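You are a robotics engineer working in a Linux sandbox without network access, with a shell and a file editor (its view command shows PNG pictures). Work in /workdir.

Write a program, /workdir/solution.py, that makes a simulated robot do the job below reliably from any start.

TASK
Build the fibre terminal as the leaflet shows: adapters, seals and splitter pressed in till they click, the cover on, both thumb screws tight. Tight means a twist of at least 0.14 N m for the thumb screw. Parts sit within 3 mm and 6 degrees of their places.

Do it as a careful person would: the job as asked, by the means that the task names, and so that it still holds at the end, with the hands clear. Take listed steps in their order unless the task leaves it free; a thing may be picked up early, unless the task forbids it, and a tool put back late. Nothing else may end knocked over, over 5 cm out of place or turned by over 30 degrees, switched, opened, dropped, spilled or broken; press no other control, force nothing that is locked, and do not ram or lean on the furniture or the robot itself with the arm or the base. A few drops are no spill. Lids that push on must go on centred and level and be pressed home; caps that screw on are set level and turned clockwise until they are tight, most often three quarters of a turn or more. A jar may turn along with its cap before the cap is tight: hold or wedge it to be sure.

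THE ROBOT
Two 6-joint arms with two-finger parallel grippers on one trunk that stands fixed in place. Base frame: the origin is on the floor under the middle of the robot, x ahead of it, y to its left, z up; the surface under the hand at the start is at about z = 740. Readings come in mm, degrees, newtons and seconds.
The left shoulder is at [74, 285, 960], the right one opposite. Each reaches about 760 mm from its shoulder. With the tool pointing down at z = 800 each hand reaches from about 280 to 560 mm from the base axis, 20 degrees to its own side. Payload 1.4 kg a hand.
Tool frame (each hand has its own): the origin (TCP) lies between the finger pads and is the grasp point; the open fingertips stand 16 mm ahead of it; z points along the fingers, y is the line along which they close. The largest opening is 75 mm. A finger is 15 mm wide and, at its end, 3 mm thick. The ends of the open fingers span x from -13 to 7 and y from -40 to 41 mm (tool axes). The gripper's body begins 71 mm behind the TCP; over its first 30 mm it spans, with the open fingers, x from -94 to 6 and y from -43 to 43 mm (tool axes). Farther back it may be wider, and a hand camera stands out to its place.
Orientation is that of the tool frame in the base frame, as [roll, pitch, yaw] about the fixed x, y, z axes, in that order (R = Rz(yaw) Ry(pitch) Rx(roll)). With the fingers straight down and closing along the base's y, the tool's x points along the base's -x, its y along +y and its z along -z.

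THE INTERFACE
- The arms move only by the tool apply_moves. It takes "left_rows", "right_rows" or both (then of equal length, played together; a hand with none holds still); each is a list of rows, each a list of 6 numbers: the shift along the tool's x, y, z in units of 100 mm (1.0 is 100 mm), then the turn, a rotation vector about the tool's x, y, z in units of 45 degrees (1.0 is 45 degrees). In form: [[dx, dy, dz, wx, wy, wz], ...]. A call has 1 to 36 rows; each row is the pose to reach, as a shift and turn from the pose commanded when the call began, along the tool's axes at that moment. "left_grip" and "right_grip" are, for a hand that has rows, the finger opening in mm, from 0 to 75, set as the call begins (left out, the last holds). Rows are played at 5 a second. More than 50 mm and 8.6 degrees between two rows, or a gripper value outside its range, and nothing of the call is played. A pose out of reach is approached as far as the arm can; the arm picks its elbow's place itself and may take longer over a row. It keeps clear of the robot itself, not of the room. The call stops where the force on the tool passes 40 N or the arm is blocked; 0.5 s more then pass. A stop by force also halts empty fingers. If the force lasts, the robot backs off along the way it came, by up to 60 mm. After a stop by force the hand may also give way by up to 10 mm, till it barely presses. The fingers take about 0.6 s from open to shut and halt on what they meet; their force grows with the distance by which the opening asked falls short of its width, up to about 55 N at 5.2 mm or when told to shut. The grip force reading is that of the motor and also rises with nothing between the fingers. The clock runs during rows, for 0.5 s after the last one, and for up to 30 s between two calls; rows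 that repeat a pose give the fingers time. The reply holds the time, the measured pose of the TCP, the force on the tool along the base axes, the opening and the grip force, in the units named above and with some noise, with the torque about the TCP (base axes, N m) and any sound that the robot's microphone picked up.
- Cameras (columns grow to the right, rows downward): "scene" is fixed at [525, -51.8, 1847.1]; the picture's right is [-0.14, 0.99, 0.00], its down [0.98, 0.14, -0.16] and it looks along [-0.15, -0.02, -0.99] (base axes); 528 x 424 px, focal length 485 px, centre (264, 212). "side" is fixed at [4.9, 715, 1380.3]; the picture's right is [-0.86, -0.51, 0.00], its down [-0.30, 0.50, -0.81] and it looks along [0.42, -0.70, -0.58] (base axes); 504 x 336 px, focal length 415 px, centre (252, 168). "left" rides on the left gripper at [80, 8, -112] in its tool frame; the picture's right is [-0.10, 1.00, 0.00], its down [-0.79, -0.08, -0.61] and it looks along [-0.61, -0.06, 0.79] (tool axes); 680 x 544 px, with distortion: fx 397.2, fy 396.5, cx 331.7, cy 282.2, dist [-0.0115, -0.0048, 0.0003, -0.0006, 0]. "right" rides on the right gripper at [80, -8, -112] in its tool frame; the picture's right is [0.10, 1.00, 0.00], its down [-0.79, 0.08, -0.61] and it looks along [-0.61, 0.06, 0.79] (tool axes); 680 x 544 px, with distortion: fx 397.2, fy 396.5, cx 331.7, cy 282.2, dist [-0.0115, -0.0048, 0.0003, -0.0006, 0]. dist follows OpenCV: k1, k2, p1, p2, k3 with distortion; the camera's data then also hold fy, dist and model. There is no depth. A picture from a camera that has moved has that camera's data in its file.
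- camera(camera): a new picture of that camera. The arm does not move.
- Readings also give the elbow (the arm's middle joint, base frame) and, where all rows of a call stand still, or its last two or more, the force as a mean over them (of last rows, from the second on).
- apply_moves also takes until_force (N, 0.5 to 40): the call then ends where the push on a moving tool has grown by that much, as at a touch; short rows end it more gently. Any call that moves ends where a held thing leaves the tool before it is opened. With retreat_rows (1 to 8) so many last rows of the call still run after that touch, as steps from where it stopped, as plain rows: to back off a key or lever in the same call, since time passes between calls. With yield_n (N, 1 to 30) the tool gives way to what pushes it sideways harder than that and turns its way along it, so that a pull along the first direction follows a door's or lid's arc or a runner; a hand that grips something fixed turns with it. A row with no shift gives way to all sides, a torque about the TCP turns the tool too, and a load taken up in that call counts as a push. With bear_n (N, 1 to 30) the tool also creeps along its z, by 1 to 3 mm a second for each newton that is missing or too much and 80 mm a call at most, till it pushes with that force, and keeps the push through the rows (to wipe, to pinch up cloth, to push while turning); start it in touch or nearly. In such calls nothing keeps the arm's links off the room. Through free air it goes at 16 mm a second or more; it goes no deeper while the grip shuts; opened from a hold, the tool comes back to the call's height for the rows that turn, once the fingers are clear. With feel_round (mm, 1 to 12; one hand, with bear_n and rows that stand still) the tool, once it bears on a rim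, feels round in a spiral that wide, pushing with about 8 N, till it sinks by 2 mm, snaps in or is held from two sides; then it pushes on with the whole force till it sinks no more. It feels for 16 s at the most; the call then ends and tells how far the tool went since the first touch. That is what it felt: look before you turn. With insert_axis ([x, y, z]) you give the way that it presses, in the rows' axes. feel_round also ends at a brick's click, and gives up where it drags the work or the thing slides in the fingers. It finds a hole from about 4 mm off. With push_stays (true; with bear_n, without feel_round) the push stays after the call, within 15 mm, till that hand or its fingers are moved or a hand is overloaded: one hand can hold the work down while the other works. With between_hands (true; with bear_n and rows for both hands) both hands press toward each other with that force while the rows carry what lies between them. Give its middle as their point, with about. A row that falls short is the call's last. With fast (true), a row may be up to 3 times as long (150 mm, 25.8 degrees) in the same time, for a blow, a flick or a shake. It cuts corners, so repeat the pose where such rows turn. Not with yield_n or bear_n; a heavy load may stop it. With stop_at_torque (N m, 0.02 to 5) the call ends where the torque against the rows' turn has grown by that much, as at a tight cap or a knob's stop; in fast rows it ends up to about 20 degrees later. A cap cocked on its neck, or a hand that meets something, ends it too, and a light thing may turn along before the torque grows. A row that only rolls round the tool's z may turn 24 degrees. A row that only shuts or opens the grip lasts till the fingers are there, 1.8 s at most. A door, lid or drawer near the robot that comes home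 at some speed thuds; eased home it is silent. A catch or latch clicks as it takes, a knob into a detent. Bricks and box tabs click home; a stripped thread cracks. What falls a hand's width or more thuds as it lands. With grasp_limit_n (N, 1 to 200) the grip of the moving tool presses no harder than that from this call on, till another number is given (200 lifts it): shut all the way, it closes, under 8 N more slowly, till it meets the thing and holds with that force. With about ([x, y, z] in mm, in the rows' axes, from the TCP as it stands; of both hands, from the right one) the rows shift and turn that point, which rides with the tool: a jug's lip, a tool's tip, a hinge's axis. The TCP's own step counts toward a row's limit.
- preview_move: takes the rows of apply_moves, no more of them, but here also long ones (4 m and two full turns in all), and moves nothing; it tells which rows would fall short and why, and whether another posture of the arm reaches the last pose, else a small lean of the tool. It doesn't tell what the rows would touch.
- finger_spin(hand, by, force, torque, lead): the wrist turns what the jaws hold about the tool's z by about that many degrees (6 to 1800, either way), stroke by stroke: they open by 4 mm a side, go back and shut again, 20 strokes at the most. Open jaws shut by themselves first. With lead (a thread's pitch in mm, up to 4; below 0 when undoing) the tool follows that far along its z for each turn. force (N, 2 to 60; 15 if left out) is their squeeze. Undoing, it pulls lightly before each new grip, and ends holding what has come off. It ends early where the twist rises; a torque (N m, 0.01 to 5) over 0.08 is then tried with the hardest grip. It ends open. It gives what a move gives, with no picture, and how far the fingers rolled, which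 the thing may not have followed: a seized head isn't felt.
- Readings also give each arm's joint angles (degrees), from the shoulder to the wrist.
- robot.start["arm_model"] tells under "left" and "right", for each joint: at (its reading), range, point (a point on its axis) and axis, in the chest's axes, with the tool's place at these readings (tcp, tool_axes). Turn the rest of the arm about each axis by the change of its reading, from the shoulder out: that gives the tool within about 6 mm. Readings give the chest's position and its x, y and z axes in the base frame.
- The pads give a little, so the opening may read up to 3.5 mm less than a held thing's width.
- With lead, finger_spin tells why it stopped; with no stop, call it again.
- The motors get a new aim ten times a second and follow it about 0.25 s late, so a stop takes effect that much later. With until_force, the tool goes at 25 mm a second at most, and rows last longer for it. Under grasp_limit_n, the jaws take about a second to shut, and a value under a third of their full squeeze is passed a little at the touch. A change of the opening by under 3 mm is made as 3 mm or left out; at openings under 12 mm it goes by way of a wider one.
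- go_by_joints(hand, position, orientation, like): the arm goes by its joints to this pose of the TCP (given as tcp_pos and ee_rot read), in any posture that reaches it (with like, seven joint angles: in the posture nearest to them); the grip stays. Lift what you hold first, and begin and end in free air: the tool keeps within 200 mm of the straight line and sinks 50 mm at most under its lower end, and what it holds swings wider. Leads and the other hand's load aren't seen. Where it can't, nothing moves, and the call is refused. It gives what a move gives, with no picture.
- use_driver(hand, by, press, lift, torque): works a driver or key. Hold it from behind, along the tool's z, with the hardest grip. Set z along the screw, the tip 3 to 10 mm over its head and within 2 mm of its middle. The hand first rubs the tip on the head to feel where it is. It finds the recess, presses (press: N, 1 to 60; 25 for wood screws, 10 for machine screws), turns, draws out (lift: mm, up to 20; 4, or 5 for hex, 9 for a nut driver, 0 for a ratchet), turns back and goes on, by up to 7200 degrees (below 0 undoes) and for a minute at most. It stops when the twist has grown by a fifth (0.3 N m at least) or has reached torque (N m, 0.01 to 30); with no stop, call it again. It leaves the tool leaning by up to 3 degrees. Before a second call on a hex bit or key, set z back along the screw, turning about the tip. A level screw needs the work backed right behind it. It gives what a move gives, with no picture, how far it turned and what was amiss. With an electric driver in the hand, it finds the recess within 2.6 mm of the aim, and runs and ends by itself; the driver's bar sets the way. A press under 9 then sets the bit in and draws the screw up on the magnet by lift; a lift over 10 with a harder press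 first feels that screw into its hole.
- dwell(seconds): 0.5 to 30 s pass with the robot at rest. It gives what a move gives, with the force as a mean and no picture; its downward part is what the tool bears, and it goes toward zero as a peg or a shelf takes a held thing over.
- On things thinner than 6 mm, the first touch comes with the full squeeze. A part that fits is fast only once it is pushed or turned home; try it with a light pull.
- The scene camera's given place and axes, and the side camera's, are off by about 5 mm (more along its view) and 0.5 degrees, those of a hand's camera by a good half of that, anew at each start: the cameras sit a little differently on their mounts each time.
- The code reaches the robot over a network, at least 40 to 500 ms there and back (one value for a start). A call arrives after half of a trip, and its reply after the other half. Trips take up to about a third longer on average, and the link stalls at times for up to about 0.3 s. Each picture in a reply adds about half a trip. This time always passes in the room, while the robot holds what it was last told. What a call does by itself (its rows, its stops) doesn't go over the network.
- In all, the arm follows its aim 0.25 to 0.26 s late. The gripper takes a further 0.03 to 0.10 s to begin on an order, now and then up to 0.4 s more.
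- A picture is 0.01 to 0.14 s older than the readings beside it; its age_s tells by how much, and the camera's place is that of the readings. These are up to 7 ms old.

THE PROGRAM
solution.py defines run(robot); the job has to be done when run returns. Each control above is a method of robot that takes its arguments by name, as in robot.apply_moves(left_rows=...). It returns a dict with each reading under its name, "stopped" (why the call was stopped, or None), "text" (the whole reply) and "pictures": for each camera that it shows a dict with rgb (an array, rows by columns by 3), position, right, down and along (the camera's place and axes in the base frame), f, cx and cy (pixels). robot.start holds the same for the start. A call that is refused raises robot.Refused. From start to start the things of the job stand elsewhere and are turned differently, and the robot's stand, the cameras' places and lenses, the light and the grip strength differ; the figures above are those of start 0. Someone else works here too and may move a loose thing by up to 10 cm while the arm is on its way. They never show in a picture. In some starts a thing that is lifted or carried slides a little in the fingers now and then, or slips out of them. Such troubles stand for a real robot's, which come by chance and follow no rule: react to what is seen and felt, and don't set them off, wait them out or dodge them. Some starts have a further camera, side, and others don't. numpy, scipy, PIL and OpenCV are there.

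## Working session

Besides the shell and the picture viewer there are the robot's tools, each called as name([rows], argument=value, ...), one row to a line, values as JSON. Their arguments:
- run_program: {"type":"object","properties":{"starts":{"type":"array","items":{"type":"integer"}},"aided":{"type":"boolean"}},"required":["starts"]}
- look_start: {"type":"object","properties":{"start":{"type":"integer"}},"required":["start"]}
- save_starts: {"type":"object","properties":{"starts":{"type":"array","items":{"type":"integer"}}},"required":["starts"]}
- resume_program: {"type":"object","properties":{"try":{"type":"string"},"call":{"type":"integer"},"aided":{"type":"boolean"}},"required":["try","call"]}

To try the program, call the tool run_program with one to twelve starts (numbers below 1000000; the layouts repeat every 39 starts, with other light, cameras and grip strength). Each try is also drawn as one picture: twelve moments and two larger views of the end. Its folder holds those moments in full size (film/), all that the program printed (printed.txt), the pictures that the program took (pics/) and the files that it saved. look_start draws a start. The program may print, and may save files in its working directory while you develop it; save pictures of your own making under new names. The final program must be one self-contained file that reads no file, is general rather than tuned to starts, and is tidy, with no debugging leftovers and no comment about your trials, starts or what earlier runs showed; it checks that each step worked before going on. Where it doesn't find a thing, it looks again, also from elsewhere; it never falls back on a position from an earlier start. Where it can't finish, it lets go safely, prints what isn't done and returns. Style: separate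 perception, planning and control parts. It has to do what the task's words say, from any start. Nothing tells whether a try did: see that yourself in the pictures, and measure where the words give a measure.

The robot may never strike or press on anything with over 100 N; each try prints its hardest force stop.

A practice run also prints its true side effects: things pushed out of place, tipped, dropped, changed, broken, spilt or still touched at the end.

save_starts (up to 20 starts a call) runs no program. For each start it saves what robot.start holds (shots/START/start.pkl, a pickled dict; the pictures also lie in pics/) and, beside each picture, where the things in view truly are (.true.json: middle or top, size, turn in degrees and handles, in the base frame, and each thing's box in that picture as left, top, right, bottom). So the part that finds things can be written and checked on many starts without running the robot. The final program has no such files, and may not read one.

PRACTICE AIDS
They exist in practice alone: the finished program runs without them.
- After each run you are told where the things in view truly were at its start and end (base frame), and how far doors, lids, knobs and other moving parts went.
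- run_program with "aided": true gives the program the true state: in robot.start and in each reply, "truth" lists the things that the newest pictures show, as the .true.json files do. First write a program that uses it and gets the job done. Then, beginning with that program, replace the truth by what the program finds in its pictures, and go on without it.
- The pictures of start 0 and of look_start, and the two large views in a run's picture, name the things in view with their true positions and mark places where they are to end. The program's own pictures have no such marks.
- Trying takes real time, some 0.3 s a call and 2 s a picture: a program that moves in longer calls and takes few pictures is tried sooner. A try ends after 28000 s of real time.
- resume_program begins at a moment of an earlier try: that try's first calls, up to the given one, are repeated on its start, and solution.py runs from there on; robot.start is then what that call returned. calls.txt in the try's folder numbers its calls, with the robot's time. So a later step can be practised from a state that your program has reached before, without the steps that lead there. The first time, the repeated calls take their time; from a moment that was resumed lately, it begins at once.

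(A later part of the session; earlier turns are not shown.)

```bash
cd /workdir; cat src/d_things.py src/e_kinematics.py
```

```text
# =============================================================================
# The things of the job, each in its own frame with z up as it is fitted
# =============================================================================

CREAM, DARK, WHITE, BLACK = (225, 215, 190), (70, 65, 50), (228, 226, 224), (42, 42, 42)
GREEN, BLUE, ORANGE, YELLOW, BRASS = (45, 165, 90), (55, 95, 185), (220, 100, 25), (215, 200, 45), (150, 115, 45)
PANE, GREY = (125, 143, 158), (62, 62, 66)

WALL_TOP, CASE_FLOOR = 37.0, 4.0
SLOTS, NOTCHES, POSTS = (-54, -18, 18, 54), (-60, 60), (-68, 68)


def notched_wall(shape, centres, half_width, bottom, outer, inner):
    """A long wall of the case between y = outer and y = inner, with openings in its top."""
    low, high = sorted((outer, inner))
    out = np.sign(outer) * Y
    shape.solid((-95, low, 0), (95, high, bottom))
    ends = [-95, *(centre + side * half_width for centre in centres for side in (-1, 1)), 95]
    for a, b in zip(ends[::2], ends[1::2]):
        shape.solid((a, low, 0), (b, high, WALL_TOP))
        shape.crease((a, outer, WALL_TOP), (b, outer, WALL_TOP), Z, out)
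        shape.crease((max(a, -92), inner, WALL_TOP), (min(b, 92), inner, WALL_TOP), Z, -out)
    for centre in centres:
        shape.crease((centre - half_width, outer, bottom), (centre + half_width, outer, bottom), Z, out)
        for side in (-1, 1):
            x = centre + side * half_width
            shape.crease((x, outer, bottom), (x, outer, WALL_TOP), -side * X, out)


def case_shape():
    shape = Shape(CREAM, 3.0, hollow=True)
    notched_wall(shape, SLOTS, 6.8, 27, -70, -60)
    notched_wall(shape, NOTCHES, 7.5, 20.4, 70, 67)
    for side in (-1, 1):
        shape.solid((min(side * 92, side * 95), -70, 0), (max(side * 92, side * 95), 70, WALL_TOP))
        shape.crease((side * 95, -70, WALL_TOP), (side * 95, 70, WALL_TOP), Z, side * X)
        shape.crease((side * 92, -60, WALL_TOP), (side * 92, 67, WALL_TOP), Z, -side * X)
        for end in (-1, 1):
            shape.crease((side * 95, end * 70, 0), (side * 95, end * 70, WALL_TOP), side * X, end * Y)
        shape.circle(side * 68, 0, 23.1, 9)
        shape.rod(side * 68, 0, 0, 23.1, 9)
    shape.solid((-95, -70, 0), (95, 70, CASE_FLOOR))
    shape.solid((-38.4, 21.6, 0), (38.4, 50.4, 10.9))
    shape.rim(rectangle(-38.4, 21.6, 38.4, 50.4), 10.9)
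    shape.rim(rectangle(-35.3, 24.7, 35.3, 47.3), 10.9, -1)
    shape.spacing = 2.0
    shape.circle(-24, -14, 21.9, 3.4)
    shape.rod(-24, -14, 0, 21.9, 3.4)
    shape.circle(34, -14, 11.9, 14.45)
    shape.circle(34, -14, 11.9, 10.4, -1)
    shape.rod(34, -14, 0, 11.9, 14.45)
    shape.spacing = 1.25
    for x in POSTS:
        shape.circle(x, 0, WALL_TOP, 5.9)
        shape.spot(shift(x, 0, WALL_TOP), 2.65, DARK, CREAM)
        shape.rod(x, 0, 0, WALL_TOP, 5.9)
    for centre, side in itertools.product(SLOTS, (-1, 1)):
        mouth, end = centre + side * 7.3, centre + side * 11.35
        groove = [(mouth, -66.77), (end, -66.77), (end, -63.25), (mouth, -63.25)]
        shape.border(groove[::side], WALL_TOP, DARK, CREAM)
    return shape


def adapter_shape():
    shape = Shape(GREEN, 1.0, by_hue=True)
    shape.block((-6.5, -13.7, 0), (6.5, 13.7, 9.3))
    shape.block((-10.8, -1.45, 0), (-6.5, 1.45, 9))
    shape.block((6.5, -1.45, 0), (10.8, 1.45, 9))
    return shape


def seal_shape():
    shape = Shape(BLACK, 1.0, creases=False)
    for low, high in ((1.85, 6.65), (-6.65, -1.85)):
        shape.prism([(0, -9.8, low + 1.2, 9.8, high - 1.2), (1.15, -10.9, low, 10.9, high),
                     (16.45, -10.9, low, 10.9, high)])
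    shape.solid((-7, -3, 1), (7, 3, 16.45))
    for side in (-1, 1):
        shape.spot(shift(0, side * 6.65, 8.03) @ turn(0, -90 * side), 5, (70, 70, 70), BLACK)
    return shape


def screw_shape():
    shape = Shape(BRASS, 1.0, by_hue=True, creases=False)
    shape.lathe([(9.95, 18.4), (11.4, 19.85), (11.4, 28.55), (9.95, 30)])
    shape.lathe([(4.5, 13.4), (5.7, 14.6), (5.7, 18.9)])
    shape.lathe([(0.85, 0), (2.15, 1.3), (2.15, 14.5)])
    return shape


def splitter_shape():
    shape = Shape(BLUE, 2.0, by_hue=True)
    shape.block((-35, -11, 0), (35, 11, 15.5))
    shape.border(rectangle(-18.05, -7.05, 18.05, 7.05), 15.5, WHITE, BLUE)
    return shape


def capsule_shape():
    shape = Shape(ORANGE, 1.2, by_hue=True, creases=False)
    shape.lathe([(9, 0), (10, 1), (10, 17), (9, 18)])
    shape.spot(shift(z=18), 5.5, WHITE, ORANGE)
    return shape


def spool_shape():
    shape = Shape(GREY, 2.0, creases=False)
    shape.lathe([(22.5, 0), (22.5, 2)])
    shape.lathe([(22.5, 16), (22.5, 18)])
    shape.rod(0, 0, 0, 18, 22.5)
    shape.spot(shift(z=18), 18, YELLOW, GREY)
    return shape


def deck_shape():
    shape = Shape(WHITE, 3.0, hollow=True)
    shape.rim(rectangle(-82, -26, 82, 26), 12)
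    shape.rim(rectangle(-79, -23, 79, 23), 12, -1)
    shape.solid((-82, -26, 0), (82, 26, 3.5))
    for side in (-1, 1):
        shape.solid((side * 80.5 - 1.5, -26, 0), (side * 80.5 + 1.5, 26, 12))
        shape.solid((-82, side * 24.5 - 1.5, 0), (82, side * 24.5 + 1.5, 12))
        for end in (-1, 1):
            shape.crease((side * 82, end * 26, 0), (side * 82, end * 26, 12), side * X, end * Y)
    shape.spacing = 1.5
    for x in POSTS:
        shape.spot(shift(x, 0, 3.5), 6.8, (140, 140, 145), WHITE)
    return shape


def cover_shape():
    shape = Shape((240, 230, 205), 4.0, hollow=True)
    shape.rim(rectangle(-95, -70, 95, 70), 12.1)
    shape.border(rectangle(-85, -60, 85, 60), 12.1, PANE, shape.colour)
    shape.spacing = 2.0
    shape.rim(rectangle(-19, -4, 19, 4), 35)
    shape.solid((-19, -4, 12.1), (19, 4, 35))
    shape.solid((-22, -7, 12.1), (22, 7, 31))
    shape.solid((-95, -70, 0), (95, 70, 12.1))
    for x in POSTS:
        shape.spot(shift(x, 0, 12.1), 3, (105, 115, 125), PANE)
    return shape


def holder_shape():
    shape = Shape(GREY, 2.0)
    shape.block((-45, -16, 0), (45, 16, 3))
    for x in (-26, 26):
        shape.lathe([(8, 3), (8, 18.7)], x)
        shape.spot(shift(x, 0, 18.7), 2.9, (20, 20, 20), GREY)
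    return shape


def finger_shape(opening):
    """The outline of both fingers in the tool frame, as the hand's camera sees them."""
    shape = Shape((50, 50, 50), 1.5)
    for side in (-1, 1):
        def on_finger(x, out, z):
            return x, side * (opening / 2 + out), z

        outer = [on_finger(6.07, 3.06, 13.8), on_finger(6.53, 7.43, -12.66), on_finger(7.18, 19, -42)]
        inner = [on_finger(-5.64, 0.44, 16.14), on_finger(-18.84, 0.44, 1.46), on_finger(-45.44, 0.44, -42)]
        for a, b in zip(outer, outer[1:]):
            shape.crease(a, b, X, unit([-0.5, side, 0.6]))
        for a, b in zip(inner, inner[1:]):
            shape.crease(a, b, -side * Y, unit([-1, 0, 1]))
        shape.crease(on_finger(5.07, 0.44, 16.14), inner[0], -side * Y, Z)
        shape.spacing = 0.25
        shape.crease(on_finger(6.07, 0.2, 14.49), on_finger(6.07, 1.2, 14.49), X, Z)
        shape.spacing = 1.5
    return shape


@dataclass(frozen=True)
class Rest:
    """A way for a thing to lie: rolled about its x, with its middle this high, alike after 360 / twins degrees."""
    roll: int
    height: float
    twins: int
    stable: bool = True


class Kind:
    """A kind of thing. Its first rest is the upright one; area is that of its paint, seen from anywhere."""

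    def __init__(self, name, count, shape, paint, area, *rests):
        self.name, self.count, self.shape, self.paint, self.area, self.rests = name, count, shape, paint, area, rests
        points = np.concatenate(shape.hulls)
        self.low, self.high = points.min(0), points.max(0)
        self.large = self.high[0] > 40

    def lying(self, rest):
        """The thing's pose over the spot where it lies."""
        return shift(z=rest.height) @ turn(0, rest.roll) @ shift(z=-self.rests[0].height)


CASE = Kind("case", 1, case_shape(), "cream", None, Rest(0, 20, 1))
COVER = Kind("cover", 1, cover_shape(), "frame", None, Rest(0, 11, 2))
DECK = Kind("deck", 1, deck_shape(), "white", None, Rest(0, 9, 2))
HOLDER = Kind("holder", 1, holder_shape(), "black", None, Rest(0, 3, 2))
ADAPTER = Kind("adapter", 4, adapter_shape(), "green", (130, 800), Rest(0, 4.65, 2))
SEAL = Kind("seal", 2, seal_shape(), "black", (130, 800), Rest(0, 8.2, 2), Rest(90, 6.65, 1), Rest(180, 8.25, 2))
CAPSULE = Kind("capsule", 1, capsule_shape(), "orange", (100, 700), Rest(0, 9, 24), Rest(90, 10, 1), Rest(180, 9, 24))
SPOOL = Kind("spool", 1, spool_shape(), "yellow", (450, 2200), Rest(0, 9, 24))
SPLITTER = Kind("splitter", 1, splitter_shape(), "blue", (350, 2600),
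                Rest(0, 7.75, 2), Rest(90, 11, 1), Rest(180, 7.75, 2))
SCREW = Kind("screw", 2, screw_shape(), "brass", (100, 750),
             Rest(0, 24.2, 24, stable=False), Rest(90, 10.7, 1), Rest(180, 5.8, 24))
LOOSE_KINDS = (COVER, DECK, HOLDER, ADAPTER, SEAL, CAPSULE, SPOOL, SPLITTER, SCREW)


@dataclass(eq=False)
class Thing:
    """A thing on a spot: a level frame under its middle. Doubt is in mm; quality is that of its last fit."""
    kind: Kind
    rest: Rest
    spot: np.ndarray
    doubt: float = 0.0
    quality: float = 1.0

    @property
    def pose(self):
        return self.spot @ self.kind.lying(self.rest)

    @property
    def middle(self):
        return carry(self.spot, (0, 0, self.rest.height))

    @property
    def hulls(self):
        return [carry(self.pose, hull) for hull in self.kind.shape.hulls]

    def at(self, pose):
        """The same thing on the spot that belongs to this pose."""
        spot = pose @ inverse(self.kind.lying(self.rest))
        x, y, z = carry(spot, (0, 0, self.rest.height))
        return replace(self, spot=planar(x, y, z - self.rest.height, heading(spot[:3, 0])))
# =============================================================================
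# Kinematics. Joint vectors hold the six moving joints, shoulder first.
# =============================================================================

SIDES = {"left": -1, "right": 1}
JOINT_LOW = np.array([-148.0, -88, 18, -88, 2, -118])
JOINT_HIGH = np.array([173.0, 118, 150, 88, 178, 118])
JOINT_STIFFNESS = np.array([80.0, 80, 80, 10, 10, 10])  # N m a radian
UPPER_ARM, FOREARM, WRIST, TOOL = 264.0, (245.0, 60.0), 74.0, (44.0, 166.3)


def shoulder(hand):
    return np.array([60.0, -300.0 * SIDES[hand], 960.0])


def joint_frames(hand, joints):
    """The frame after each joint, and last the tool's."""
    side = SIDES[hand]
    links = (shift(*shoulder(hand)) @ turn(2, side * joints[0]),
             shift(20) @ turn(1, joints[1]),
             shift(z=UPPER_ARM) @ turn(1, joints[2] - 90),
             shift(FOREARM[0], 0, FOREARM[1]) @ turn(1, joints[3] - 90),
             shift(z=-WRIST) @ turn(0, side * (90 - joints[4])),
             turn(2, -side * joints[5]),
             shift(-TOOL[0], 0, -TOOL[1]) @ turn(1, 180))
    return list(itertools.accumulate(links, np.matmul))


def forward(hand, joints):
    return joint_frames(hand, joints)[-1]


def jacobian(hand, joints, point=(0, 0, 0)):
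    """Shift of a point of the tool and turn of the tool, in base axes, per degree of each joint."""
    *frames, tool = joint_frames(hand, joints)
    side = SIDES[hand]
    axes = np.array([sign * at[:3, axis] for at, axis, sign
                     in zip(frames, (2, 1, 1, 1, 0, 2), (side, 1, 1, 1, -side, -side))])
    levers = carry(tool, point) - np.array([at[:3, 3] for at in frames])
    return np.r_[np.radians(np.cross(axes, levers)).T, axes.T]


def backward(hand, poses):
    """Joint angles for one tool pose or a stack of them; beyond reach the elbow reads as overstretched."""
    side, axes = SIDES[hand], poses[..., :3, :3] * [-1, 1, -1]
    wrist = poses[..., :3, 3] + axes @ [TOOL[0], 0, TOOL[1]] - shoulder(hand)
    swing = np.arctan2(wrist[..., 1], wrist[..., 0])
    cos, sin = np.cos(swing)[..., None], np.sin(swing)[..., None]
    ahead, across = cos * axes[..., 0, :] + sin * axes[..., 1, :], cos * axes[..., 1, :] - sin * axes[..., 0, :]
    pitch = np.arctan2(ahead[..., 2], axes[..., 2, 2])
    lean, roll = -np.arcsin(np.clip(across[..., 2], -1, 1)), np.arctan2(across[..., 0], across[..., 1])
    out = np.hypot(wrist[..., 0], wrist[..., 1]) + WRIST * np.sin(pitch) - 20
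    up, forearm = wrist[..., 2] + WRIST * np.cos(pitch), np.hypot(*FOREARM)
    stretch = (out ** 2 + up ** 2 - UPPER_ARM ** 2 - forearm ** 2) / (2 * UPPER_ARM * forearm)
    bend = np.arccos(np.clip(stretch, -1, 1))
    lift = np.arctan2(out, up) - np.arctan2(forearm * np.sin(bend), UPPER_ARM + forearm * np.cos(bend))
    elbow = bend + np.arctan2(FOREARM[1], FOREARM[0]) - np.maximum(stretch - 1, 0)
    return np.degrees(np.stack([side * swing, lift, elbow, pitch + np.pi - lift - elbow,
                                np.pi / 2 - side * lean, -side * roll], -1))


def joint_room(joints):
    """Degrees left to the nearest joint limit."""
    return np.minimum(joints - JOINT_LOW, JOINT_HIGH - joints).min(-1)


def pointing_down(position, yaw=0.0, tilt=0.0):
    """Tool pose with the fingers down and the camera on the -x side, tilted away from it, then turned."""
    return planar(*position, yaw) @ turn(1, 180 - tilt)
```

```bash
cd /workdir; cat src/f_calibration.py src/g_sight.py src/h_arm.py
```

```text
# =============================================================================
# Perception: where the hands truly are
# =============================================================================

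TABLE = 740.0
BACKLASH = np.array([0.15, 0.02, 0.04, 0.06, 0.03, 0.0])


def pose_error(pose, reference):
    """Shift and turn, in base axes, that lead from `reference` to `pose`."""
    swing = Rotation.from_matrix(pose[:3, :3] @ reference[:3, :3].T).as_rotvec(degrees=True)
    return np.r_[pose[:3, 3] - reference[:3, 3], swing]


class Calibration:
    """Kalman filter over the errors of both arms and the places of landmarks that lie on the table.

    An arm's errors are: joint offsets, a twist at the shoulder, a twist at the tool,
    the sag of three joints, and a rest that holds only near the posture of the last look.
    """

    OFFSETS, SHOULDER, FLANGE, SAG, LOCAL = slice(0, 6), slice(6, 12), slice(12, 18), slice(18, 21), slice(21, 27)
    LOCAL_SPREAD = np.array([0.05, 0.05, 0.05, 0.08, 0.08, 0.08])
    LOCAL_RANGE = 25.0
    SCATTER = (0.15, 0.15, 0.15, 0.04, 0.04, 0.04)

    def __init__(self):
        sigmas = np.r_[0.6, 1.0, 1.2, 3, 3, 3, 12, 12, 6, 0.2, 0.2, 0.2, 0.9, 0.5, 0.6, 0.1, 0.1, 0.1,
                       0.2, 0.35, 0.35, self.LOCAL_SPREAD]
        errors = np.zeros(len(sigmas))
        errors[self.SAG] = 0.3, 0.6, 1.0
        self.state, self.cov = np.tile(errors, 2), spread(np.tile(sigmas, 2))
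        self.slots = {hand: k * len(errors) + np.arange(len(errors)) for k, hand in enumerate(SIDES)}
        self.last_look = {}
        for hand, side in SIDES.items():
            home = pointing_down((430, -100 * side, TABLE + 60))
            self.last_look[hand] = joints = backward(hand, home)
            self._update(self.slots[hand], lambda x: pose_error(self._tool(hand, joints, x), home)[:3],
                         spread([5, 5, 5]))

    def _tool(self, hand, joints, errors):
        bent = joints + errors[self.OFFSETS]
        bent += errors[self.LOCAL] * np.exp(-np.linalg.norm(joints - self.last_look[hand]) / self.LOCAL_RANGE)
        bent[1:4] -= errors[self.SAG] * jacobian(hand, joints, (-44, 0, -120))[2, 1:4] / 5
        pivot = shoulder(hand)
        base = shift(*pivot) @ from_twist(errors[self.SHOULDER]) @ shift(*-pivot)
        return base @ forward(hand, bent) @ from_twist(errors[self.FLANGE])

    def _slopes(self, function, values):
        level = function(values)
        return level, np.column_stack([function(values + step) - level for step in 0.01 * np.eye(len(values))]) / 0.01

    def _update(self, slots, misfit, noise, gate=np.inf):
        """Iterated update toward misfit(state[slots]) = 0; refused where it is more than `gate` sigmas off."""
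        state = self.state
        for _ in range(3):
            miss, slopes = self._slopes(misfit, state[slots])
            surprise = slopes @ (state - self.state)[slots] - miss
            cross = self.cov[:, slots] @ slopes.T
            weight = np.linalg.inv(slopes @ cross[slots] + noise)
            previous, state = state, self.state + cross @ weight @ surprise
            if np.abs(state - previous).max() < 0.5:
                break
        if surprise @ weight @ surprise > gate ** 2:
            return False
        self.state, self.cov = state, self.cov - cross @ weight @ cross.T
        return True

    def tool(self, hand, joints):
        """True pose of the tool at these joint readings."""
        return self._tool(hand, joints, self.state[self.slots[hand]])

    def joints(self, hand, pose):
        """Joint readings at which the tool truly has this pose."""
        aim = pose
        for _ in range(4):
            joints = backward(hand, aim)
            aim = pose @ inverse(self.tool(hand, joints)) @ forward(hand, joints)
        return backward(hand, aim)

    def place_landmark(self, name, pose, doubt):
        """Enter a landmark, or start it afresh, with the deviations of its x, y and yaw."""
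        if name not in self.slots:
            self.slots[name] = len(self.state) + np.arange(3)
            self.state, self.cov = np.pad(self.state, (0, 3)), np.pad(self.cov, (0, 3))
        slots = self.slots[name]
        self.state[slots] = *pose[:2, 3], heading(pose[:3, 0])
        self.cov[slots], self.cov[:, slots] = 0, 0
        self.loosen(name, doubt)

    def loosen(self, name, doubt):
        """Allow for the landmark having moved by about this much in x, y and yaw."""
        self.cov[self.slots[name], self.slots[name]] += np.square(doubt)

    def landmark(self, name):
        x, y, yaw = self.state[self.slots[name]]
        return planar(x, y, TABLE, yaw)

    def _arrive(self, hand, joints):
        """Carry the local part of an arm's errors over to a new posture."""
        kept = np.exp(-np.linalg.norm(joints - self.last_look[hand]) / self.LOCAL_RANGE)
        local = self.slots[hand][self.LOCAL]
        self.state[local] *= kept
        self.cov[local] *= kept
        self.cov[:, local] *= kept
        self.cov[local, local] += (1 - kept ** 2) * self.LOCAL_SPREAD ** 2
        self.last_look[hand] = joints

    def _sight(self, hand, joints, name):
        """The slots that a look depends on, and the landmark's pose in the tool frame as a function of them."""
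        self._arrive(hand, joints)
        slots = np.r_[self.slots[hand], self.slots[name]]
        return slots, lambda x: inverse(self._tool(hand, joints, x[:-3])) @ planar(x[-3], x[-2], TABLE, x[-1])

    def expect(self, hand, joints, name):
        """The landmark's pose in the tool frame, and the covariance of its own twist."""
        slots, sight = self._sight(hand, joints, name)
        pose = sight(self.state[slots])
        _, slopes = self._slopes(lambda x: to_twist(inverse(pose) @ sight(x)), self.state[slots])
        return pose, slopes @ self.cov[np.ix_(slots, slots)] @ slopes.T + spread(self.SCATTER, inverse(pose))

    def observe(self, hand, joints, name, pose, cov, gate=np.inf):
        """Take in that the landmark was seen at `pose` in the tool frame. Tells whether that was credible."""
        slots, sight = self._sight(hand, joints, name)
        return self._update(slots, lambda x: to_twist(inverse(pose) @ sight(x)),
                            cov + spread(self.SCATTER, inverse(pose)), gate)
# =============================================================================
# Perception: the cameras on the hands
# =============================================================================

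MOUNTS = {"left": from_twist([79.9, 7.9, -112, -28.456, -31.376, 91.767]),
          "right": from_twist([79.9, -7.6, -111.6, -30.569, -27.724, 81.097])}
# Sections of a finger: z, its two ends in x, and its thickness.
FINGER = ((16, -5.7, 5.5, 2.8), (1.5, -19, 6.3, 4.9), (-12.7, -27.6, 6.5, 7.5), (-58, -55, 7.5, 26), (-71, -60, 7.5, 26))


def find_mount(hand, picture, opening):
    """The camera's true pose in the tool frame, from how it sees the open fingers."""
    view, fingers, given = View(picture), finger_shape(opening), inverse(MOUNTS[hand])
    view.hidden[400:] = 1
    cov = spread([3.5, 3.5, 3.5, 0.4, 0.4, 0.4], MOUNTS[hand])
    starts = [start for depth in (-8, -4, 0, 4, 8) for start in slide(view, fingers, shift(z=depth) @ given, 30, keep=2)]
    starts.sort(key=lambda start: -start[0])
    fits = [refine(view, fingers, frame(given[:3, :3], pose[:3, 3]), given, cov, (8, 6, 4, 3, 2, 1.5, 1.5))
            for _, pose in starts[:3]]
    best = max(fits, key=lambda fit: fit.quality)
    return inverse(best.pose), best.quality


def hide_hand(view, mount, opening):
    camera = inverse(mount)
    for side, pair in itertools.product((-1, 1), zip(FINGER, FINGER[1:])):
        view.hide(carry(camera, [(x, side * (opening / 2 + out), z) for z, *ends, thickness in pair
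                                 for x in ends for out in (0, thickness)]))
    view.hide(carry(camera, list(itertools.product((-94, 7), (-60, 60), (-61, -100)))))
    view.hidden[470:] = 1
# =============================================================================
# Control: one arm
# =============================================================================

TRAIL = np.array([0.16, 0.38, 0.25, 0.16, 0.2, 0.18]) + BACKLASH  # degrees by which a moving joint stops short


class Trouble(Exception):
    """A step did not go as planned."""


class Arm:
    """Moves one arm between true poses, and keeps track of what it was last told."""

    def __init__(self, robot, hand, calibration):
        self.robot, self.hand, self.calibration = robot, hand, calibration
        self.read, self.slack, self.droop = None, np.zeros(6), np.zeros(6)
        self.note(robot.start)
        self.command = self.read

    def note(self, reply):
        axes = Rotation.from_euler("xyz", reply[f"{self.hand}_ee_rot"], degrees=True).as_matrix()
        read = backward(self.hand, frame(axes, reply[f"{self.hand}_tcp_pos"]))
        if self.read is not None:
            self.slack = np.clip(self.slack + read - self.read, -BACKLASH, BACKLASH)
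        self.read, self.reply = read, reply
        self.width, self.force = reply[f"{self.hand}_grip_width"], np.array(reply[f"{self.hand}_force"])

    @property
    def joints(self):
        return self.read - self.slack

    @property
    def pose(self):
        return self.calibration.tool(self.hand, self.joints)

    def joints_for(self, pose):
        return self.calibration.joints(self.hand, pose)

    def play(self, path, grip=None, **options):
        """Command these joint vectors one after the other. Tells whether nothing stopped them."""
        for first in range(0, len(path), 36):
            part, start = path[first:first + 36], inverse(forward(self.hand, self.command))
            rows = [to_twist(start @ forward(self.hand, joints)) / [100, 100, 100, 45, 45, 45] for joints in part]
            order = {f"{self.hand}_rows": np.array(rows).tolist(), **options}
            if grip is not None:
                order[f"{self.hand}_grip"] = float(np.clip(grip, 0, 75))
            self.note(self.robot.apply_moves(**order))
            if self.reply["stopped"] or any("out of reach" in key for key in self.reply):
                self.command = self.read
                return False
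            self.command = part[-1]
        return True

    def steps(self, waypoints, stride=40.0, swing=8.0):
        """Joint vectors through these waypoints that keep to the size of a row."""
        path = [self.command]
        for goal in waypoints:
            start = path[-1]
            for count in itertools.count(1):
                leg = np.linspace(start, goal, count + 1)
                poses = [forward(self.hand, joints) for joints in leg]
                if all(np.all(np.less(gap(a, b), (stride, swing))) for a, b in zip(poses, poses[1:])):
                    break
            path.extend(leg[1:])
        return path[1:]

    def jump(self, joints):
        """Go by the joints to a posture. This also makes the robot's command known exactly."""
        pose = forward(self.hand, joints)
        self.note(self.robot.go_by_joints(
            hand=self.hand, position=pose[:3, 3].tolist(), like=np.insert(joints, 2, 0).tolist(),
            orientation=Rotation.from_matrix(pose[:3, :3]).as_euler("xyz", degrees=True).tolist()))
        self.command = joints

    def follow(self, goals, grip=None, free=True, **options):
        """Lead the joints through these angles, allowing for their friction; a joint that is to stay is left alone."""
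        commands, command, expected = [], self.command, self.joints
        for goal in goals:
            moves = np.abs(goal - expected) > 0.04
            command = np.where(moves, goal + self.droop + TRAIL * np.sign(goal - expected), command)
            expected = np.where(moves, goal, expected)
            commands.append(command)
        moved = command != self.command
        done = self.play(self.steps(commands) + [command], grip, **options)
        if done and free:
            self.droop += 0.4 * moved * np.clip(expected - self.joints, -0.5, 0.5)
        return done

    def line(self, pose, stride=30.0, grip=None, free=True):
        """Go straight to a true pose."""
        start = self.pose
        distance, angle = gap(start, pose)
        count = int(max(distance / stride, angle / 7)) + 1
        return self.follow([self.joints_for(blend(start, pose, (k + 1) / count)) for k in range(count)], grip, free)

    def aim(self, point, target, tolerance):
        """Set the wrist so that a dip of the shoulder alone brings a point of the tool onto the target's origin.

        The tolerance holds along the target's x and y. Returns the miss that is left.
        """
        for attempt in itertools.count():
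            slopes = target[:3, :3].T @ jacobian(self.hand, self.joints, point)[:3]
            offset = carry(inverse(target) @ self.pose, point)
            landing = np.eye(3)[:2] - np.outer(slopes[:2, 1] / slopes[2, 1], Z)
            miss, levers = landing @ offset, landing @ slopes[:, 3:5]
            if np.all(np.abs(miss) < tolerance) or attempt == 12:
                return miss
            change = np.linalg.solve(levers, -miss)
            for joint in np.argsort(np.abs(change)):
                scaled = levers[:, 1 - joint] / tolerance
                alone = -scaled @ (miss / tolerance) / (scaled @ scaled)
                if np.all(np.abs(miss + alone * levers[:, 1 - joint]) < 0.7 * np.array(tolerance)):
                    change[joint], change[1 - joint] = 0, alone
                    break
            self.follow([self.joints + np.r_[0, 0, 0, change, 0]])
            self.tries = attempt + 1

    def dip(self, point, depth):
        """Lower a point of the tool by the shoulder alone: unlike a move of several joints, that keeps to its arc."""
        change = np.eye(6)[1] * -depth / jacobian(self.hand, self.joints, point)[2, 1]
        return self.follow([self.joints + share * change for share in (0.33, 0.67, 1)], free=False)

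    def press(self, pose, point, force):
        """Aim at a true pose, and beyond it by as much as makes a point of the tool push down with this force."""
        joints = self.joints_for(pose)
        torque = -force * np.degrees(jacobian(self.hand, joints, point)[2]) / 1000
        path = self.steps([joints + self.droop + np.degrees(torque / JOINT_STIFFNESS)], stride=6)
        return self.play(path + path[-1:])

    def grip(self, opening, **options):
        return self.play([self.command] * 5, opening, **options)
```

```bash
cd /workdir; cat dev/rig.py dev/load.py dev/viz.py tools_common.py; cat solution.py
```

```text
"""experiment harness (aided)"""
import sys,pickle,time,os
sys.path.insert(0,'/workdir/dev')
from load import load; load(globals(),['a_','b_','c_','d_','e_','f_','g_','h_'])
np.set_printoptions(linewidth=200,suppress=True,precision=2)
CASE=case_shape()
SH={'flanged adapter':adapter_shape(),'cable seal':seal_shape(),'thumb screw':screw_shape(),'splitter cassette':splitter_shape(),'desiccant capsule':capsule_shape(),'slack spool':spool_shape(),'splice deck':deck_shape(),'terminal cover':cover_shape(),'screw holder':holder_shape(),'terminal case':CASE}
def truth_poses(t):
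    x,y,z=t['centre'];n=t['name']
    if n=='cable seal': return [planar(x,y,746.65,t['yaw'])@turn(2,b)@turn(0,90)@shift(z=-8.2) for b in (0,180)]
    if n=='thumb screw': return [planar(x,y,750.7,t['yaw']+b)@turn(0,90)@shift(z=-1) for b in (0,180)]
    return [planar(x,y,740,t['yaw'])]
class Rig:
    def __init__(s,robot):
        s.r=robot;s.f=open('log.txt','a');s.n=0;s.rec=[]
        s.cal=Calibration();s.arm={h:Arm(robot,h,s.cal) for h in SIDES}
        s.mount={h:find_mount(h,robot.start['pictures'][h],75)[0] for h in SIDES}
        s.hide=[];s.shape=CASE
    def log(s,*a): print(*a,file=s.f,flush=True)
    def save(s,name):
        r,f=s.r,s.f;s.r=s.f=None
        for a in s.arm.values(): a.robot=None;a.reply={k:v for k,v in a.reply.items() if k!='pictures'}
        pickle.dump(s,open(name+'.rig','wb'));s.r,s.f=r,f
        for a in s.arm.values(): a.robot=r
        s.log('SAVED',name,'t',max(a.reply['time_s'] for a in s.arm.values()))
    @staticmethod
    def restore(path,robot):
        import glob
        s=pickle.load(open(glob.glob('/workdir/runs/'+path+'.rig')[0],'rb'));s.r=robot;s.f=open('log.txt','a')
        for a in s.arm.values(): a.robot=robot;a.note(robot.start)
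        return s
    def park(s):
        for h,sd in SIDES.items(): s.arm[h].jump(backward(h,pointing_down((330,-400*sd,930))))
    def scene(s):
        o=s.r.camera(camera='scene');s.truth=o.get('truth');return o
    def things(s,name): return [t for t in s.truth if t['name']==name]
    def view(s,h,tag=None):
        a=s.arm[h];o=s.r.camera(camera=h);v=View(o['pictures'][h]);hide_hand(v,s.mount[h],a.width);v.pose=a.pose@s.mount[h];v.truth=o.get('truth');v.hand=h
        s.n+=1;v.tag='%03d_%s'%(s.n,tag or 'v')
        pickle.dump(dict(pic=o['pictures'][h],hand=h,width=a.width,pose=a.pose,mount=s.mount[h],read=a.read,joints=a.joints,truth=v.truth,case=s.cal.landmark('case') if 'case' in s.cal.slots else None),open(v.tag+'.pkl','wb'))
        return v
    def see_case(s,v,mask=None,quiet=False):
        h=v.hand;a=s.arm[h];M=s.mount[h]
        exp,cov=s.cal.expect(h,a.joints,'case');g=inverse(M)@exp;wide=cov*4+spread([1,1,1,.3,.3,.3])
        doubt=np.sqrt(np.trace(cov[:3,:3]))
        if doubt>2.5:
            f=search(v,s.shape,[g@turn(2,d) for d in ((-8,-4,0,4,8) if doubt>8 else (0,))],wide,int(min(70,doubt*5)),mask)
        else: f=refine(v,s.shape,g,g,wide,(6,4,2.5,1.5,1.5),mask)
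        if f.quality>0.55:
            f=refine(v,s.shape,f.pose,f.pose,spread([20,20,20,5,5,5]),(1.5,1.5),mask)
            before=a.pose;ok=s.cal.observe(h,a.joints,'case',M@f.pose,f.cov);v.pose=a.pose@M
            if not quiet: s.log(v.tag,'case q %.2f n %d doubt %.1f'%(f.quality,f.count,doubt),'innov',pose_error(s.cal.landmark('case')@inverse(M@f.pose),before),'case',s.cal.state[s.cal.slots['case']])
        else: s.log(v.tag,'case LOST q %.2f'%f.quality)
        return f
    def aim(s,h,point,dist,yaw,tilt):
        T=pointing_down((0,0,0),yaw,tilt);cam=T@s.mount[h]
        return shift(*(np.array(point)-carry(cam,(0,-0.15*dist,dist))))@T
    def go(s,h,pose,grip=None):
        a=s.arm[h];q=a.joints_for(pose)
        if joint_room(q)<0: raise Trouble('unreachable %s'%q)
        return a.follow([q],grip)
    def calibrate(s,h,n=7):
        C=s.cal.landmark('case');c=C[:3,3]+[0,0,30];a=s.arm[h];rad=heading(c-shoulder(h));cands=[]
        for dy in range(-100,101,20):
            for tilt in (-25,-10,0,15,30):
                for dist in (260,330,400):
                    T=s.aim(h,c,dist,rad+dy,tilt);q=backward(h,T)
                    if joint_room(q)>10 and T[2,3]>830 and T[0,3]<620 and T[1,3]*SIDES[h]<120 and T[0,3]>250: cands.append((q,T,abs(dy)+abs(tilt)+abs(dist-330)/10))
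        ch=[min(cands,key=lambda c:c[2])]
        while len(ch)<n: ch.append(max(cands,key=lambda c:min(np.linalg.norm(c[0]-o[0]) for o in ch)))
        todo=ch[1:];ch=ch[:1]
        while todo: k=int(np.argmin([np.linalg.norm(c[0]-ch[-1][0]) for c in todo]));ch.append(todo.pop(k))
        for q,T,_ in ch: s.go(h,T);s.see_case(s.view(h,'cal'))
    def begin(s,hands=('right',)):
        s.park();s.scene();t=s.things('terminal case')[0]
        s.cal.place_landmark('case',truth_poses(t)[0],(3,3,0.5))
        for h in hands:
            s.calibrate(h)
            if h=='left': s.go(h,pointing_down((330,400,930)))
    def see_part(s,v,name,guesses,doubt=(6,6,1,.4,.4,6)):
        P=guesses[0];level=inverse(P)@frame(None,P[:3,3]);cov=spread(doubt,level)
        fs=[search(v,SH[name],[inverse(v.pose)@g],spread(doubt,inverse(g)@frame(None,g[:3,3])),int(doubt[0]*4+4)) for g in guesses]
        f=max(fs,key=lambda f:f.quality);W=v.pose@f.pose
        s.log(v.tag,name,'q',[round(x.quality,2) for x in fs],'moved',pose_error(W,guesses[[x is f for x in fs].index(True)]));return W
    def see_held(s,v,name,grasp,doubt=(1.5,.4,1.5,.5,4,.5)):
        M=s.mount[v.hand];g=inverse(M)@grasp
        f=search(v,SH[name],[g],spread(doubt,inverse(grasp)),8);G=M@f.pose
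        s.log(v.tag,'held',name,'q %.2f n %d'%(f.quality,f.count),'moved(tool)',pose_error(G,grasp),'sd',np.sqrt(np.diag(f.cov)));return G
    def state(s,h,tag=''):
        a=s.arm[h];o=a.reply
        s.log(tag,'t',o['time_s'],'F',a.force,'T',o[h+'_ft_torque'],'w',a.width,o[h+'_grasp_force'],'cmd-q',a.command-a.read,o['stopped'] or '',{k:v for k,v in o.items() if not k.startswith(('left_','right_','chest','time','text','stopped','pictures','truth'))} or '')
    def best_yaw(s,h,pose,opts=(0,180)):
        return max((pose@turn(2,o) for o in opts),key=lambda T:joint_room(backward(h,T))-0.1*abs(backward(h,T)[5]))
    def settle(s,h,pose,tol=0.7,n=3):
        a=s.arm[h]
        for _ in range(n):
            e=pose_error(pose,a.pose)
            if np.linalg.norm(e[:3])<tol: break
            a.follow([a.joints_for(pose)])
        return pose_error(a.pose,pose)
    def pick(s,name,P,grasp,opening,h='right',opts=(0,180),**kw):
        """grasp: tool in the part frame"""
        a=s.arm[h];Ps=P if isinstance(P,list) else [P];P=Ps[0]
        T=s.best_yaw(h,P@grasp,opts)
        s.go(h,raised(a.pose,max(0,850-a.pose[2,3])));s.go(h,raised(T,80),opening);a.line(raised(T,40))
        P=s.see_part(s.view(h,'part'),name,Ps);T=s.best_yaw(h,P@grasp,opts)
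        a.line(raised(T,20));s.log(' settle',s.settle(h,raised(T,20),1.0));P=s.see_part(s.view(h,'part'),name,[P],(2,2,1,.4,.4,2));T=s.best_yaw(h,P@grasp,opts)
        a.line(T,10);s.log(' settle',s.settle(h,T,1.0));a.grip(0,**kw);s.state(h,'closed');G=inverse(a.pose)@P;s.log(' G',to_twist(G))
        G[1,3]=0 if abs(G[1,3])<4 and abs(inverse(grasp)[1,3])<0.1 else G[1,3]
        a.line(raised(T,60));s.state(h,'lifted')
        return s.see_held(s.view(h,'held'),name,G,(1.5,.4,.5,.5,2,.5))
    def lean(s,h,q,point,F):
        return np.degrees(np.degrees(jacobian(h,q,point)[:3]).T@np.array(F,float)/1000/JOINT_STIFFNESS)
    def bear(s,h,poses,point,F,hold=1):
        a=s.arm[h];Q=[a.joints_for(T) for T in poses];p=a.steps([q+s.lean(h,q,point,F) for q in Q]);ok=a.play(p+p[-1:]*hold)
        if 'heard' in a.reply: s.log('  HEARD',a.reply['heard'])
        return ok
    def look_over(s,h,G,box,tag='hover',doubt=(.5,.5,.3)):
        v=s.view(h,tag);m=v.hidden.copy();v.hide(carry(inverse(s.mount[h])@G,list(itertools.product(*box))),3,m)
        s.cal.loosen('case',doubt);s.see_case(v,m);return v
    def room(s,h,T,up=50): return min(joint_room(backward(h,T)),joint_room(backward(h,raised(T,up))))
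    def choose(s,h,P,grasps,goals):
        best=max(((min(s.room(h,P@gr,80),s.room(h,Q@gr),15)-0.03*angle_between((Q@gr)[:3,2],-Z),i,j) for i,gr in enumerate(grasps) for j,Q in enumerate(goals)))
        s.log('choose',best);return grasps[best[1]],best[2]
    def put(s,h,G,Q,opening):
        a=s.arm[h];T=Q@inverse(G);s.go(h,raised(a.pose,max(0,830-a.pose[2,3])));s.go(h,raised(T,50));a.line(raised(T,10),15);a.line(raised(T,-1.5),5,free=False)
        s.log('put',pose_error(a.pose@G,Q));a.grip(opening);a.line(raised(a.pose,50),10)
    def insert(s,h,G,seat,mouth,box,lead=0,half=0,tol=(.3,.3),forces=(0,4,8,12,16,20,25),opening=40,sink=5):
        a=s.arm[h];M=lambda:s.cal.landmark('case')@seat@shift(z=mouth);sd=np.sign(G[0,0]) if lead else 1;pt=carry(G,(sd*half,0,0));x0=half-2 if lead else 0
        def tool(x,y,z,th): return M()@shift(sd*x,y,z)@turn(1,sd*th)@shift(-sd*half)@inverse(G)
        def tip(): return carry(inverse(M())@a.pose,pt)*[sd,1,1]
        s.go(h,tool(x0,0,45,lead));a.line(tool(x0,0,12,lead),12);s.look_over(h,G,box,doubt=(3,3,2))
        for k in range(6):
            a.line(tool(x0,0,3,lead),8);s.look_over(h,G,box);a.tries=0
            miss=a.aim(pt,M()@shift(sd*x0),tol);R=[tip()];a.dip(pt,R[0][2]+sink);R.append(tip());s.log('TAP',k,a.tries,miss,*R,a.force)
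            if R[-1][2]<-2: break
            if k==0: s.view(h,'stuck')
            a.line(raised(a.pose,8),8)
        else: s.log('not sunk');a.line(tool(x0,0,-3,lead),3,free=False)
        y=R[-1][1]
        if lead:
            a.follow([a.joints_for(tool(x0+5*u,y,-5,lead)) for u in (.33,.67,1)],free=False);s.log('slid',tip())
            a.follow([a.joints_for(tool(x0+5,y,-5,lead*(1-u))) for u in np.linspace(0,1,6)[1:]],free=False);s.log('upright',tip())
        x,y,z=tip()
        a.line(tool(x,y,-mouth,0),4,free=False)
        for F in forces:
            a.press(tool(x,y,-mouth,0),G[:3,3],F);s.log('press',F,tip()+[0,0,mouth],a.force,a.reply.get('heard'))
            if 'heard' in a.reply and F>3: break
        a.press(tool(x,y,-mouth,0),G[:3,3],0);s.log('rest',tip()+[0,0,mouth]);a.grip(opening);a.line(raised(a.pose,50),10);v=s.view(h,'after');s.cal.loosen('case',(3,3,2));s.see_case(v);return v
def trunk(h,q):
    F=joint_frames(h,q);return min(F[3][0,3],F[4][0,3],carry(F[-1],[(0,0,0),(80,0,-112),(-94,43,-85),(-94,-43,-85)])[:,0].min())
def _room(s,h,T,up=50):
    q=backward(h,T);r=min(joint_room(q),joint_room(backward(h,raised(T,up))))
    return r if r<0 else min(r,trunk(h,q)-195)
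Rig.room=_room
import glob,sys
sys.path.insert(0,'/workdir')
def load(ns,names):
    for n in names:
        for f in sorted(glob.glob('/workdir/src/%s*.py'%n)): exec(compile(open(f).read(),f,'exec'),ns)
from tools_common import *
def overlay(ns,view,items,scale=2,box=None,g=1.0,mask=None):
    im=gamma(view.rgb[:,:,::-1].clip(0,255),g)
    im=cv2.resize(im,None,fx=scale,fy=scale,interpolation=cv2.INTER_CUBIC)
    for shape,pose in items:
        e=ns['visible_edges'](view,shape,pose,mask)
        if not len(e.points): continue
        _,px,n=e.in_picture(view,pose)
        off,st=ns['match_edges'](view,px,n,e.contrast,1.5)
        for p,o,s in zip(px,off,st):
            c=(0,160,0) if abs(o)<0.6 and s>0.3 else ((255,0,0) if abs(o)<1.5 and s>0.3 else (0,0,255))
            q=(p+0.5)*scale-0.5
            cv2.circle(im,(int(round(q[0]*8)),int(round(q[1]*8))),9,c,-1,cv2.LINE_AA,3)
    if box is not None: im=im[int(box[1]*scale):int(box[3]*scale),int(box[0]*scale):int(box[2]*scale)]
    return np.ascontiguousarray(im)
def ortho(ns,view,pose,z,x0,x1,y0,y1,s=6,grid=10):
    xs=np.arange(x0,x1,1/s);ys=np.arange(y1,y0,-1/s)
    P=np.stack([*np.meshgrid(xs,ys),np.full((len(ys),len(xs)),z)],-1)
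    px=view.project(ns['carry'](pose,P)).astype(np.float32)
    im=cv2.remap(view.rgb,px,None,cv2.INTER_CUBIC).clip(0,255).astype(np.uint8)[:,:,::-1].copy()
    for x in range(int(np.ceil(x0/grid))*grid,int(x1),grid):
        for y in range(int(np.ceil(y0/grid))*grid,int(y1),grid):
            cv2.drawMarker(im,(int(round((x-x0)*s)),int(round((y1-y)*s))),(0,0,255),cv2.MARKER_CROSS,5,1)
        cv2.putText(im,str(x),(int((x-x0)*s)-10,12),0,0.35,(255,0,0))
    for y in range(int(np.ceil(y0/grid))*grid,int(y1),grid): cv2.putText(im,str(y),(2,int((y1-y)*s)+4),0,0.35,(255,0,0))
    return im
import json,pickle,glob,os
import numpy as np, cv2
def truth(s):
    things=[]
    for f in sorted(glob.glob('shots/%d/pics/*.true.json'%s)):
        for t in json.load(open(f))['things']:
            if not any(u['name']==t['name'] and u['centre']==t['centre'] for u in things): things.append(t)
    return things
def start(s): return pickle.load(open('shots/%d/start.pkl'%s,'rb'))
def montage(ims,cols,scale=1.0):
    ims=[cv2.resize(i,None,fx=scale,fy=scale,interpolation=cv2.INTER_AREA if scale<1 else cv2.INTER_CUBIC) for i in ims]
    h=max(i.shape[0] for i in ims); w=max(i.shape[1] for i in ims)
    rows=(len(ims)+cols-1)//cols
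    out=np.zeros((rows*h,cols*w,3),np.uint8)
    for k,i in enumerate(ims):
        out[(k//cols)*h:(k//cols)*h+i.shape[0],(k%cols)*w:(k%cols)*w+i.shape[1]]=i
    return out
def shot(run,tag): return pickle.load(open((glob.glob('/workdir/runs/%s/%s.pkl'%(run,tag))+glob.glob('/workdir/runs/%s*/%s.pkl'%(run,tag)))[0],'rb'))
def bgr(d): return np.ascontiguousarray(d['pic']['rgb'][:,:,::-1])
def gamma(im,g): return (255*(im/255.)**g).astype(np.uint8)
def crop(im,c,r,s):
    M=np.array([[s,0,r*s-c[0]*s],[0,s,r*s-c[1]*s]],float)
    return cv2.warpAffine(im,M,(int(2*r*s),int(2*r*s)),flags=cv2.INTER_CUBIC)
def centre_of(d,name,k=0):
    b=[t for t in d['truth'] if t['name']==name][k]
    P=d['pic'];v=np.array(b['centre'])-P['position']
    return np.array([P['cx']+P['f']*v@P['right']/(v@P['along']),P['cy']+P['f']*v@P['down']/(v@P['along'])])
import sys,traceback; sys.path.insert(0,'/workdir/dev')
from rig import *
def run(robot):
    h='left';g=Rig.restore('021_start12/s2',robot);a=g.arm[h];C=lambda:g.cal.landmark('case')
    def main():
        P=C();grs=[pointing_down((-93.5,0,14+16),y,0) for y in (90,-90)];goals=[planar(495,45,740,heading(P[:3,0])+d) for d in (55,-55)]
        gr,j=g.choose(h,P,grs,goals);T=P@gr
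        g.go(h,raised(a.pose,max(0,850-a.pose[2,3])));g.go(h,raised(T,70),20);a.line(raised(T,35));g.see_case(g.view(h,'wall'));T=C()@gr;a.line(T,10);g.settle(h,T);a.grip(0,grasp_limit_n=200);g.state(h,'closed')
        G=inverse(a.pose)@C();a.line(raised(T,45),10);g.state(h,'lifted');v=g.view(h,'lifted');g.log([t for t in v.truth if 'case' in t['name']],pose_error(a.pose,raised(T,45)))
        G=g.see_held(v,'terminal case',G,(2,1,2,2,2,2));T=goals[j]@inverse(G)
        a.line(raised(T,45));a.line(raised(T,8),10);a.line(raised(T,-3),4,free=False);g.state(h,'down');a.grip(20);a.line(raised(a.pose,50),10)
        g.cal.place_landmark('case',goals[j],(4,4,2));g.see_case(g.view(h,'after'));g.go(h,pointing_down((330,400,930)))
    try: main()
    except Exception: g.log(traceback.format_exc()[-400:])
```

View /workdir/start0/pics/000_scene.png

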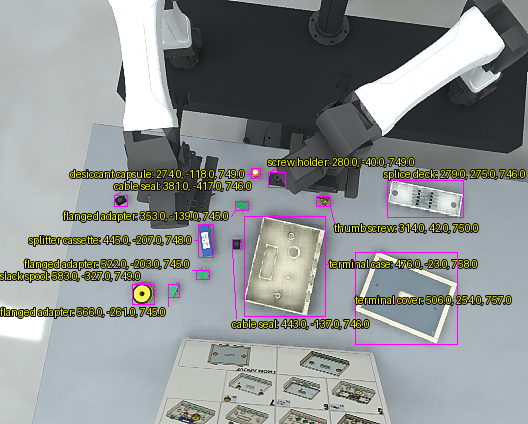

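```bash
cd /workdir; cat tmp/l1.py; ls tmp | head -100; ls runs | tr '\n' ' '; cat shots/0/pics/000_scene.true.json | head -c 2500
```

```text
import sys; sys.path.insert(0,'/workdir')
from tools_common import *
COL={'terminal case':(90,140,160),'flanged adapter':(0,160,0),'cable seal':(0,0,0),'thumb screw':(0,120,200),'splitter cassette':(220,60,0),'desiccant capsule':(0,80,255),'slack spool':(0,210,230),'splice deck':(170,170,170),'terminal cover':(200,160,120),'screw holder':(90,0,90),'leaflet':(200,200,255)}
ims=[];S=0.3
for s in range(39):
    im=np.full((int(700*S),int(1060*S),3),255,np.uint8);P=lambda x,y:(int((530-y)*S),int((860-x)*S))
    for y in (300,-300):
        for r,c in ((520,(200,220,200)),(640,(230,230,230))): cv2.circle(im,P(60,y),int(r*S),c,1)
    for t in truth(s):
        if t['name'] not in COL: continue
        a=np.radians(t['yaw']);R=np.array([[np.cos(a),-np.sin(a)],[np.sin(a),np.cos(a)]]);l,w=np.array(t['size'][:2])/2
        pts=np.array([P(*(R@p+t['centre'][:2])) for p in ([-l,-w],[l,-w],[l,w],[-l,w])]);cv2.fillConvexPoly(im,pts,COL[t['name']])
        if t['name']=='terminal case': cv2.line(im,tuple(pts[0]),tuple(pts[1]),(0,160,0),2)
        if t['name']=='screw holder': cv2.line(im,P(t['centre'][0]-70,530),P(t['centre'][0]-70,-530),(150,150,150),1)
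    cv2.putText(im,str(s),(3,14),0,0.5,(0,0,255));cv2.rectangle(im,(0,0),(im.shape[1]-1,im.shape[0]-1),(0,0,0));ims.append(im)
cv2.imwrite('tmp/a.png',montage(ims,6))
a.png
a1.py
a2.py
a3.py
armdata.pkl
b.png
b1.py
b2.py
c1.py
c2.py
c3.py
c4.py
c5.py
caseP.pkl
caseitems.pkl
casepose.pkl
d1.py
f1.py
f2.py
f3.py
k.py
k2.py
l1.py
m0.png
m1.py
m12.png
m2.py
m24.png
m36.png
mounts.pkl
p1.py
p2.py
p3.py
p4.py
s1.py
s2.py
self.pkl
v1.py
v2.py
v3.py
w1.py
002_start1 004_start0 005_start0 006_start0 007_start0 008_start0 008_start1 008_start2 009_start1 009_start12 009_start18 009_start19 009_start30 009_start33 010_start0 010_start12 011_start12 012_start12 013_start12 014_start1 014_start14 015_start1 015_start14 016_start14 017_start14 018_start1 018_start14 019_start1 019_start14 020_start1 021_start1 021_start12 022_start12 023_start0 023_start12 024_start12 025_start12 026_start12 027_start12 028_start12 029_start12 {"time_s": 0.0, "things": [{"name": "terminal case", "centre": [476.0, -23.0, 758.0], "size": [190.0, 140.0, 37.0], "yaw": 175.0, "tilt": 0, "foot_top_z": [740.0, 777.0], "box": [244, 216, 325, 316]}, {"name": "slack spool", "centre": [583.0, -327.0, 749.0], "size": [43.0, 43.0, 18.0], "yaw": 158.0, "tilt": 0, "foot_top_z": [740.0, 758.0], "box": [132, 284, 154, 304]}, {"name": "desiccant capsule", "centre": [274.0, -118.0, 749.0], "size": [20.0, 20.0, 18.0], "yaw": -65.0, "tilt": 0, "foot_top_z": [740.0, 758.0], "box": [251, 168, 260, 178]}, {"name": "splice deck", "centre": [279.0, 275.0, 746.0], "size": [164.0, 52.0, 12.0], "yaw": 86.0, "tilt": 0, "foot_top_z": [740.0, 752.0], "box": [387, 180, 463, 217]}, {"name": "terminal cover", "centre": [506.0, 254.0, 757.0], "size": [190.0, 140.0, 35.0], "yaw": -104.0, "tilt": 0, "foot_top_z": [740.0, 775.0], "handles":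 [[506.0, 254.0, 765.0]], "box": [355, 252, 457, 344]}, {"name": "flanged adapter", "centre": [299.0, -274.0, 745.0], "size": [22.0, 27.0, 10.0], "yaw": 168.0, "tilt": 0, "foot_top_z": [740.0, 749.0]}, {"name": "flanged adapter", "centre": [522.0, -203.0, 745.0], "size": [22.0, 27.0, 10.0], "yaw": -5.0, "tilt": 0, "foot_top_z": [740.0, 749.0], "box": [196, 270, 209, 279]}, {"name": "flanged adapter", "centre": [566.0, -261.0, 745.0], "size": [22.0, 27.0, 10.0], "yaw": -109.0, "tilt": 0, "foot_top_z": [740.0, 749.0], "box": [168, 284, 179, 297]}, {"name": "flanged adapter", "centre": [353.0, -139.0, 745.0], "size": [22.0, 27.0, 10.0], "yaw": -11.0, "tilt": 0, "foot_top_z": [740.0, 749.0], "box": [235, 201, 248, 210]}, {"name": "cable seal", "centre": [381.0, -417.0, 746.0], "size": [22.0, 13.0, 16.0], "yaw": -51.0, "tilt": 90, "foot_top_z": [740.0, 753.0], "box": [114, 195, 127, 206]}, {"name": "cable seal", "centre": [443.0, -137.0, 746.0], "size": [22.0, 13.0, 16.0], "yaw": 3.0, "tilt": 90, "foot_top_z": [740.0, 753.0], "box": [232, 239, 241, 249]}, {"name": "splitter cassette", "centre": [445.0, -207.0, 748.0], "size": [70.0, 22.0, 16.0], "yaw": -162.0, "tilt": 0, "foot_top_z": [740.0, 756.0], "box": [198, 224, 213, 257]}, {"name": "thumb screw", "centre": [342.0, -215.0, 750.0], "size": [22.0, 21.0, 30.0], "yaw": 26.0, "tilt": 90, "foot_top_z": [740.0, 761.0]}, {"name": "thumb screw", "centre": [314.0, 42.0, 750.0], "size": [22.0, 21.0, 30.0], "yaw": 162.0, "tilt": 90, "foot_top_z": [740.0, 761.0], "box": [316, 196, 330, 206]}, {"name": "screw holder", "centre": [280.0, -40.0, 749.0], "size": [9
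```

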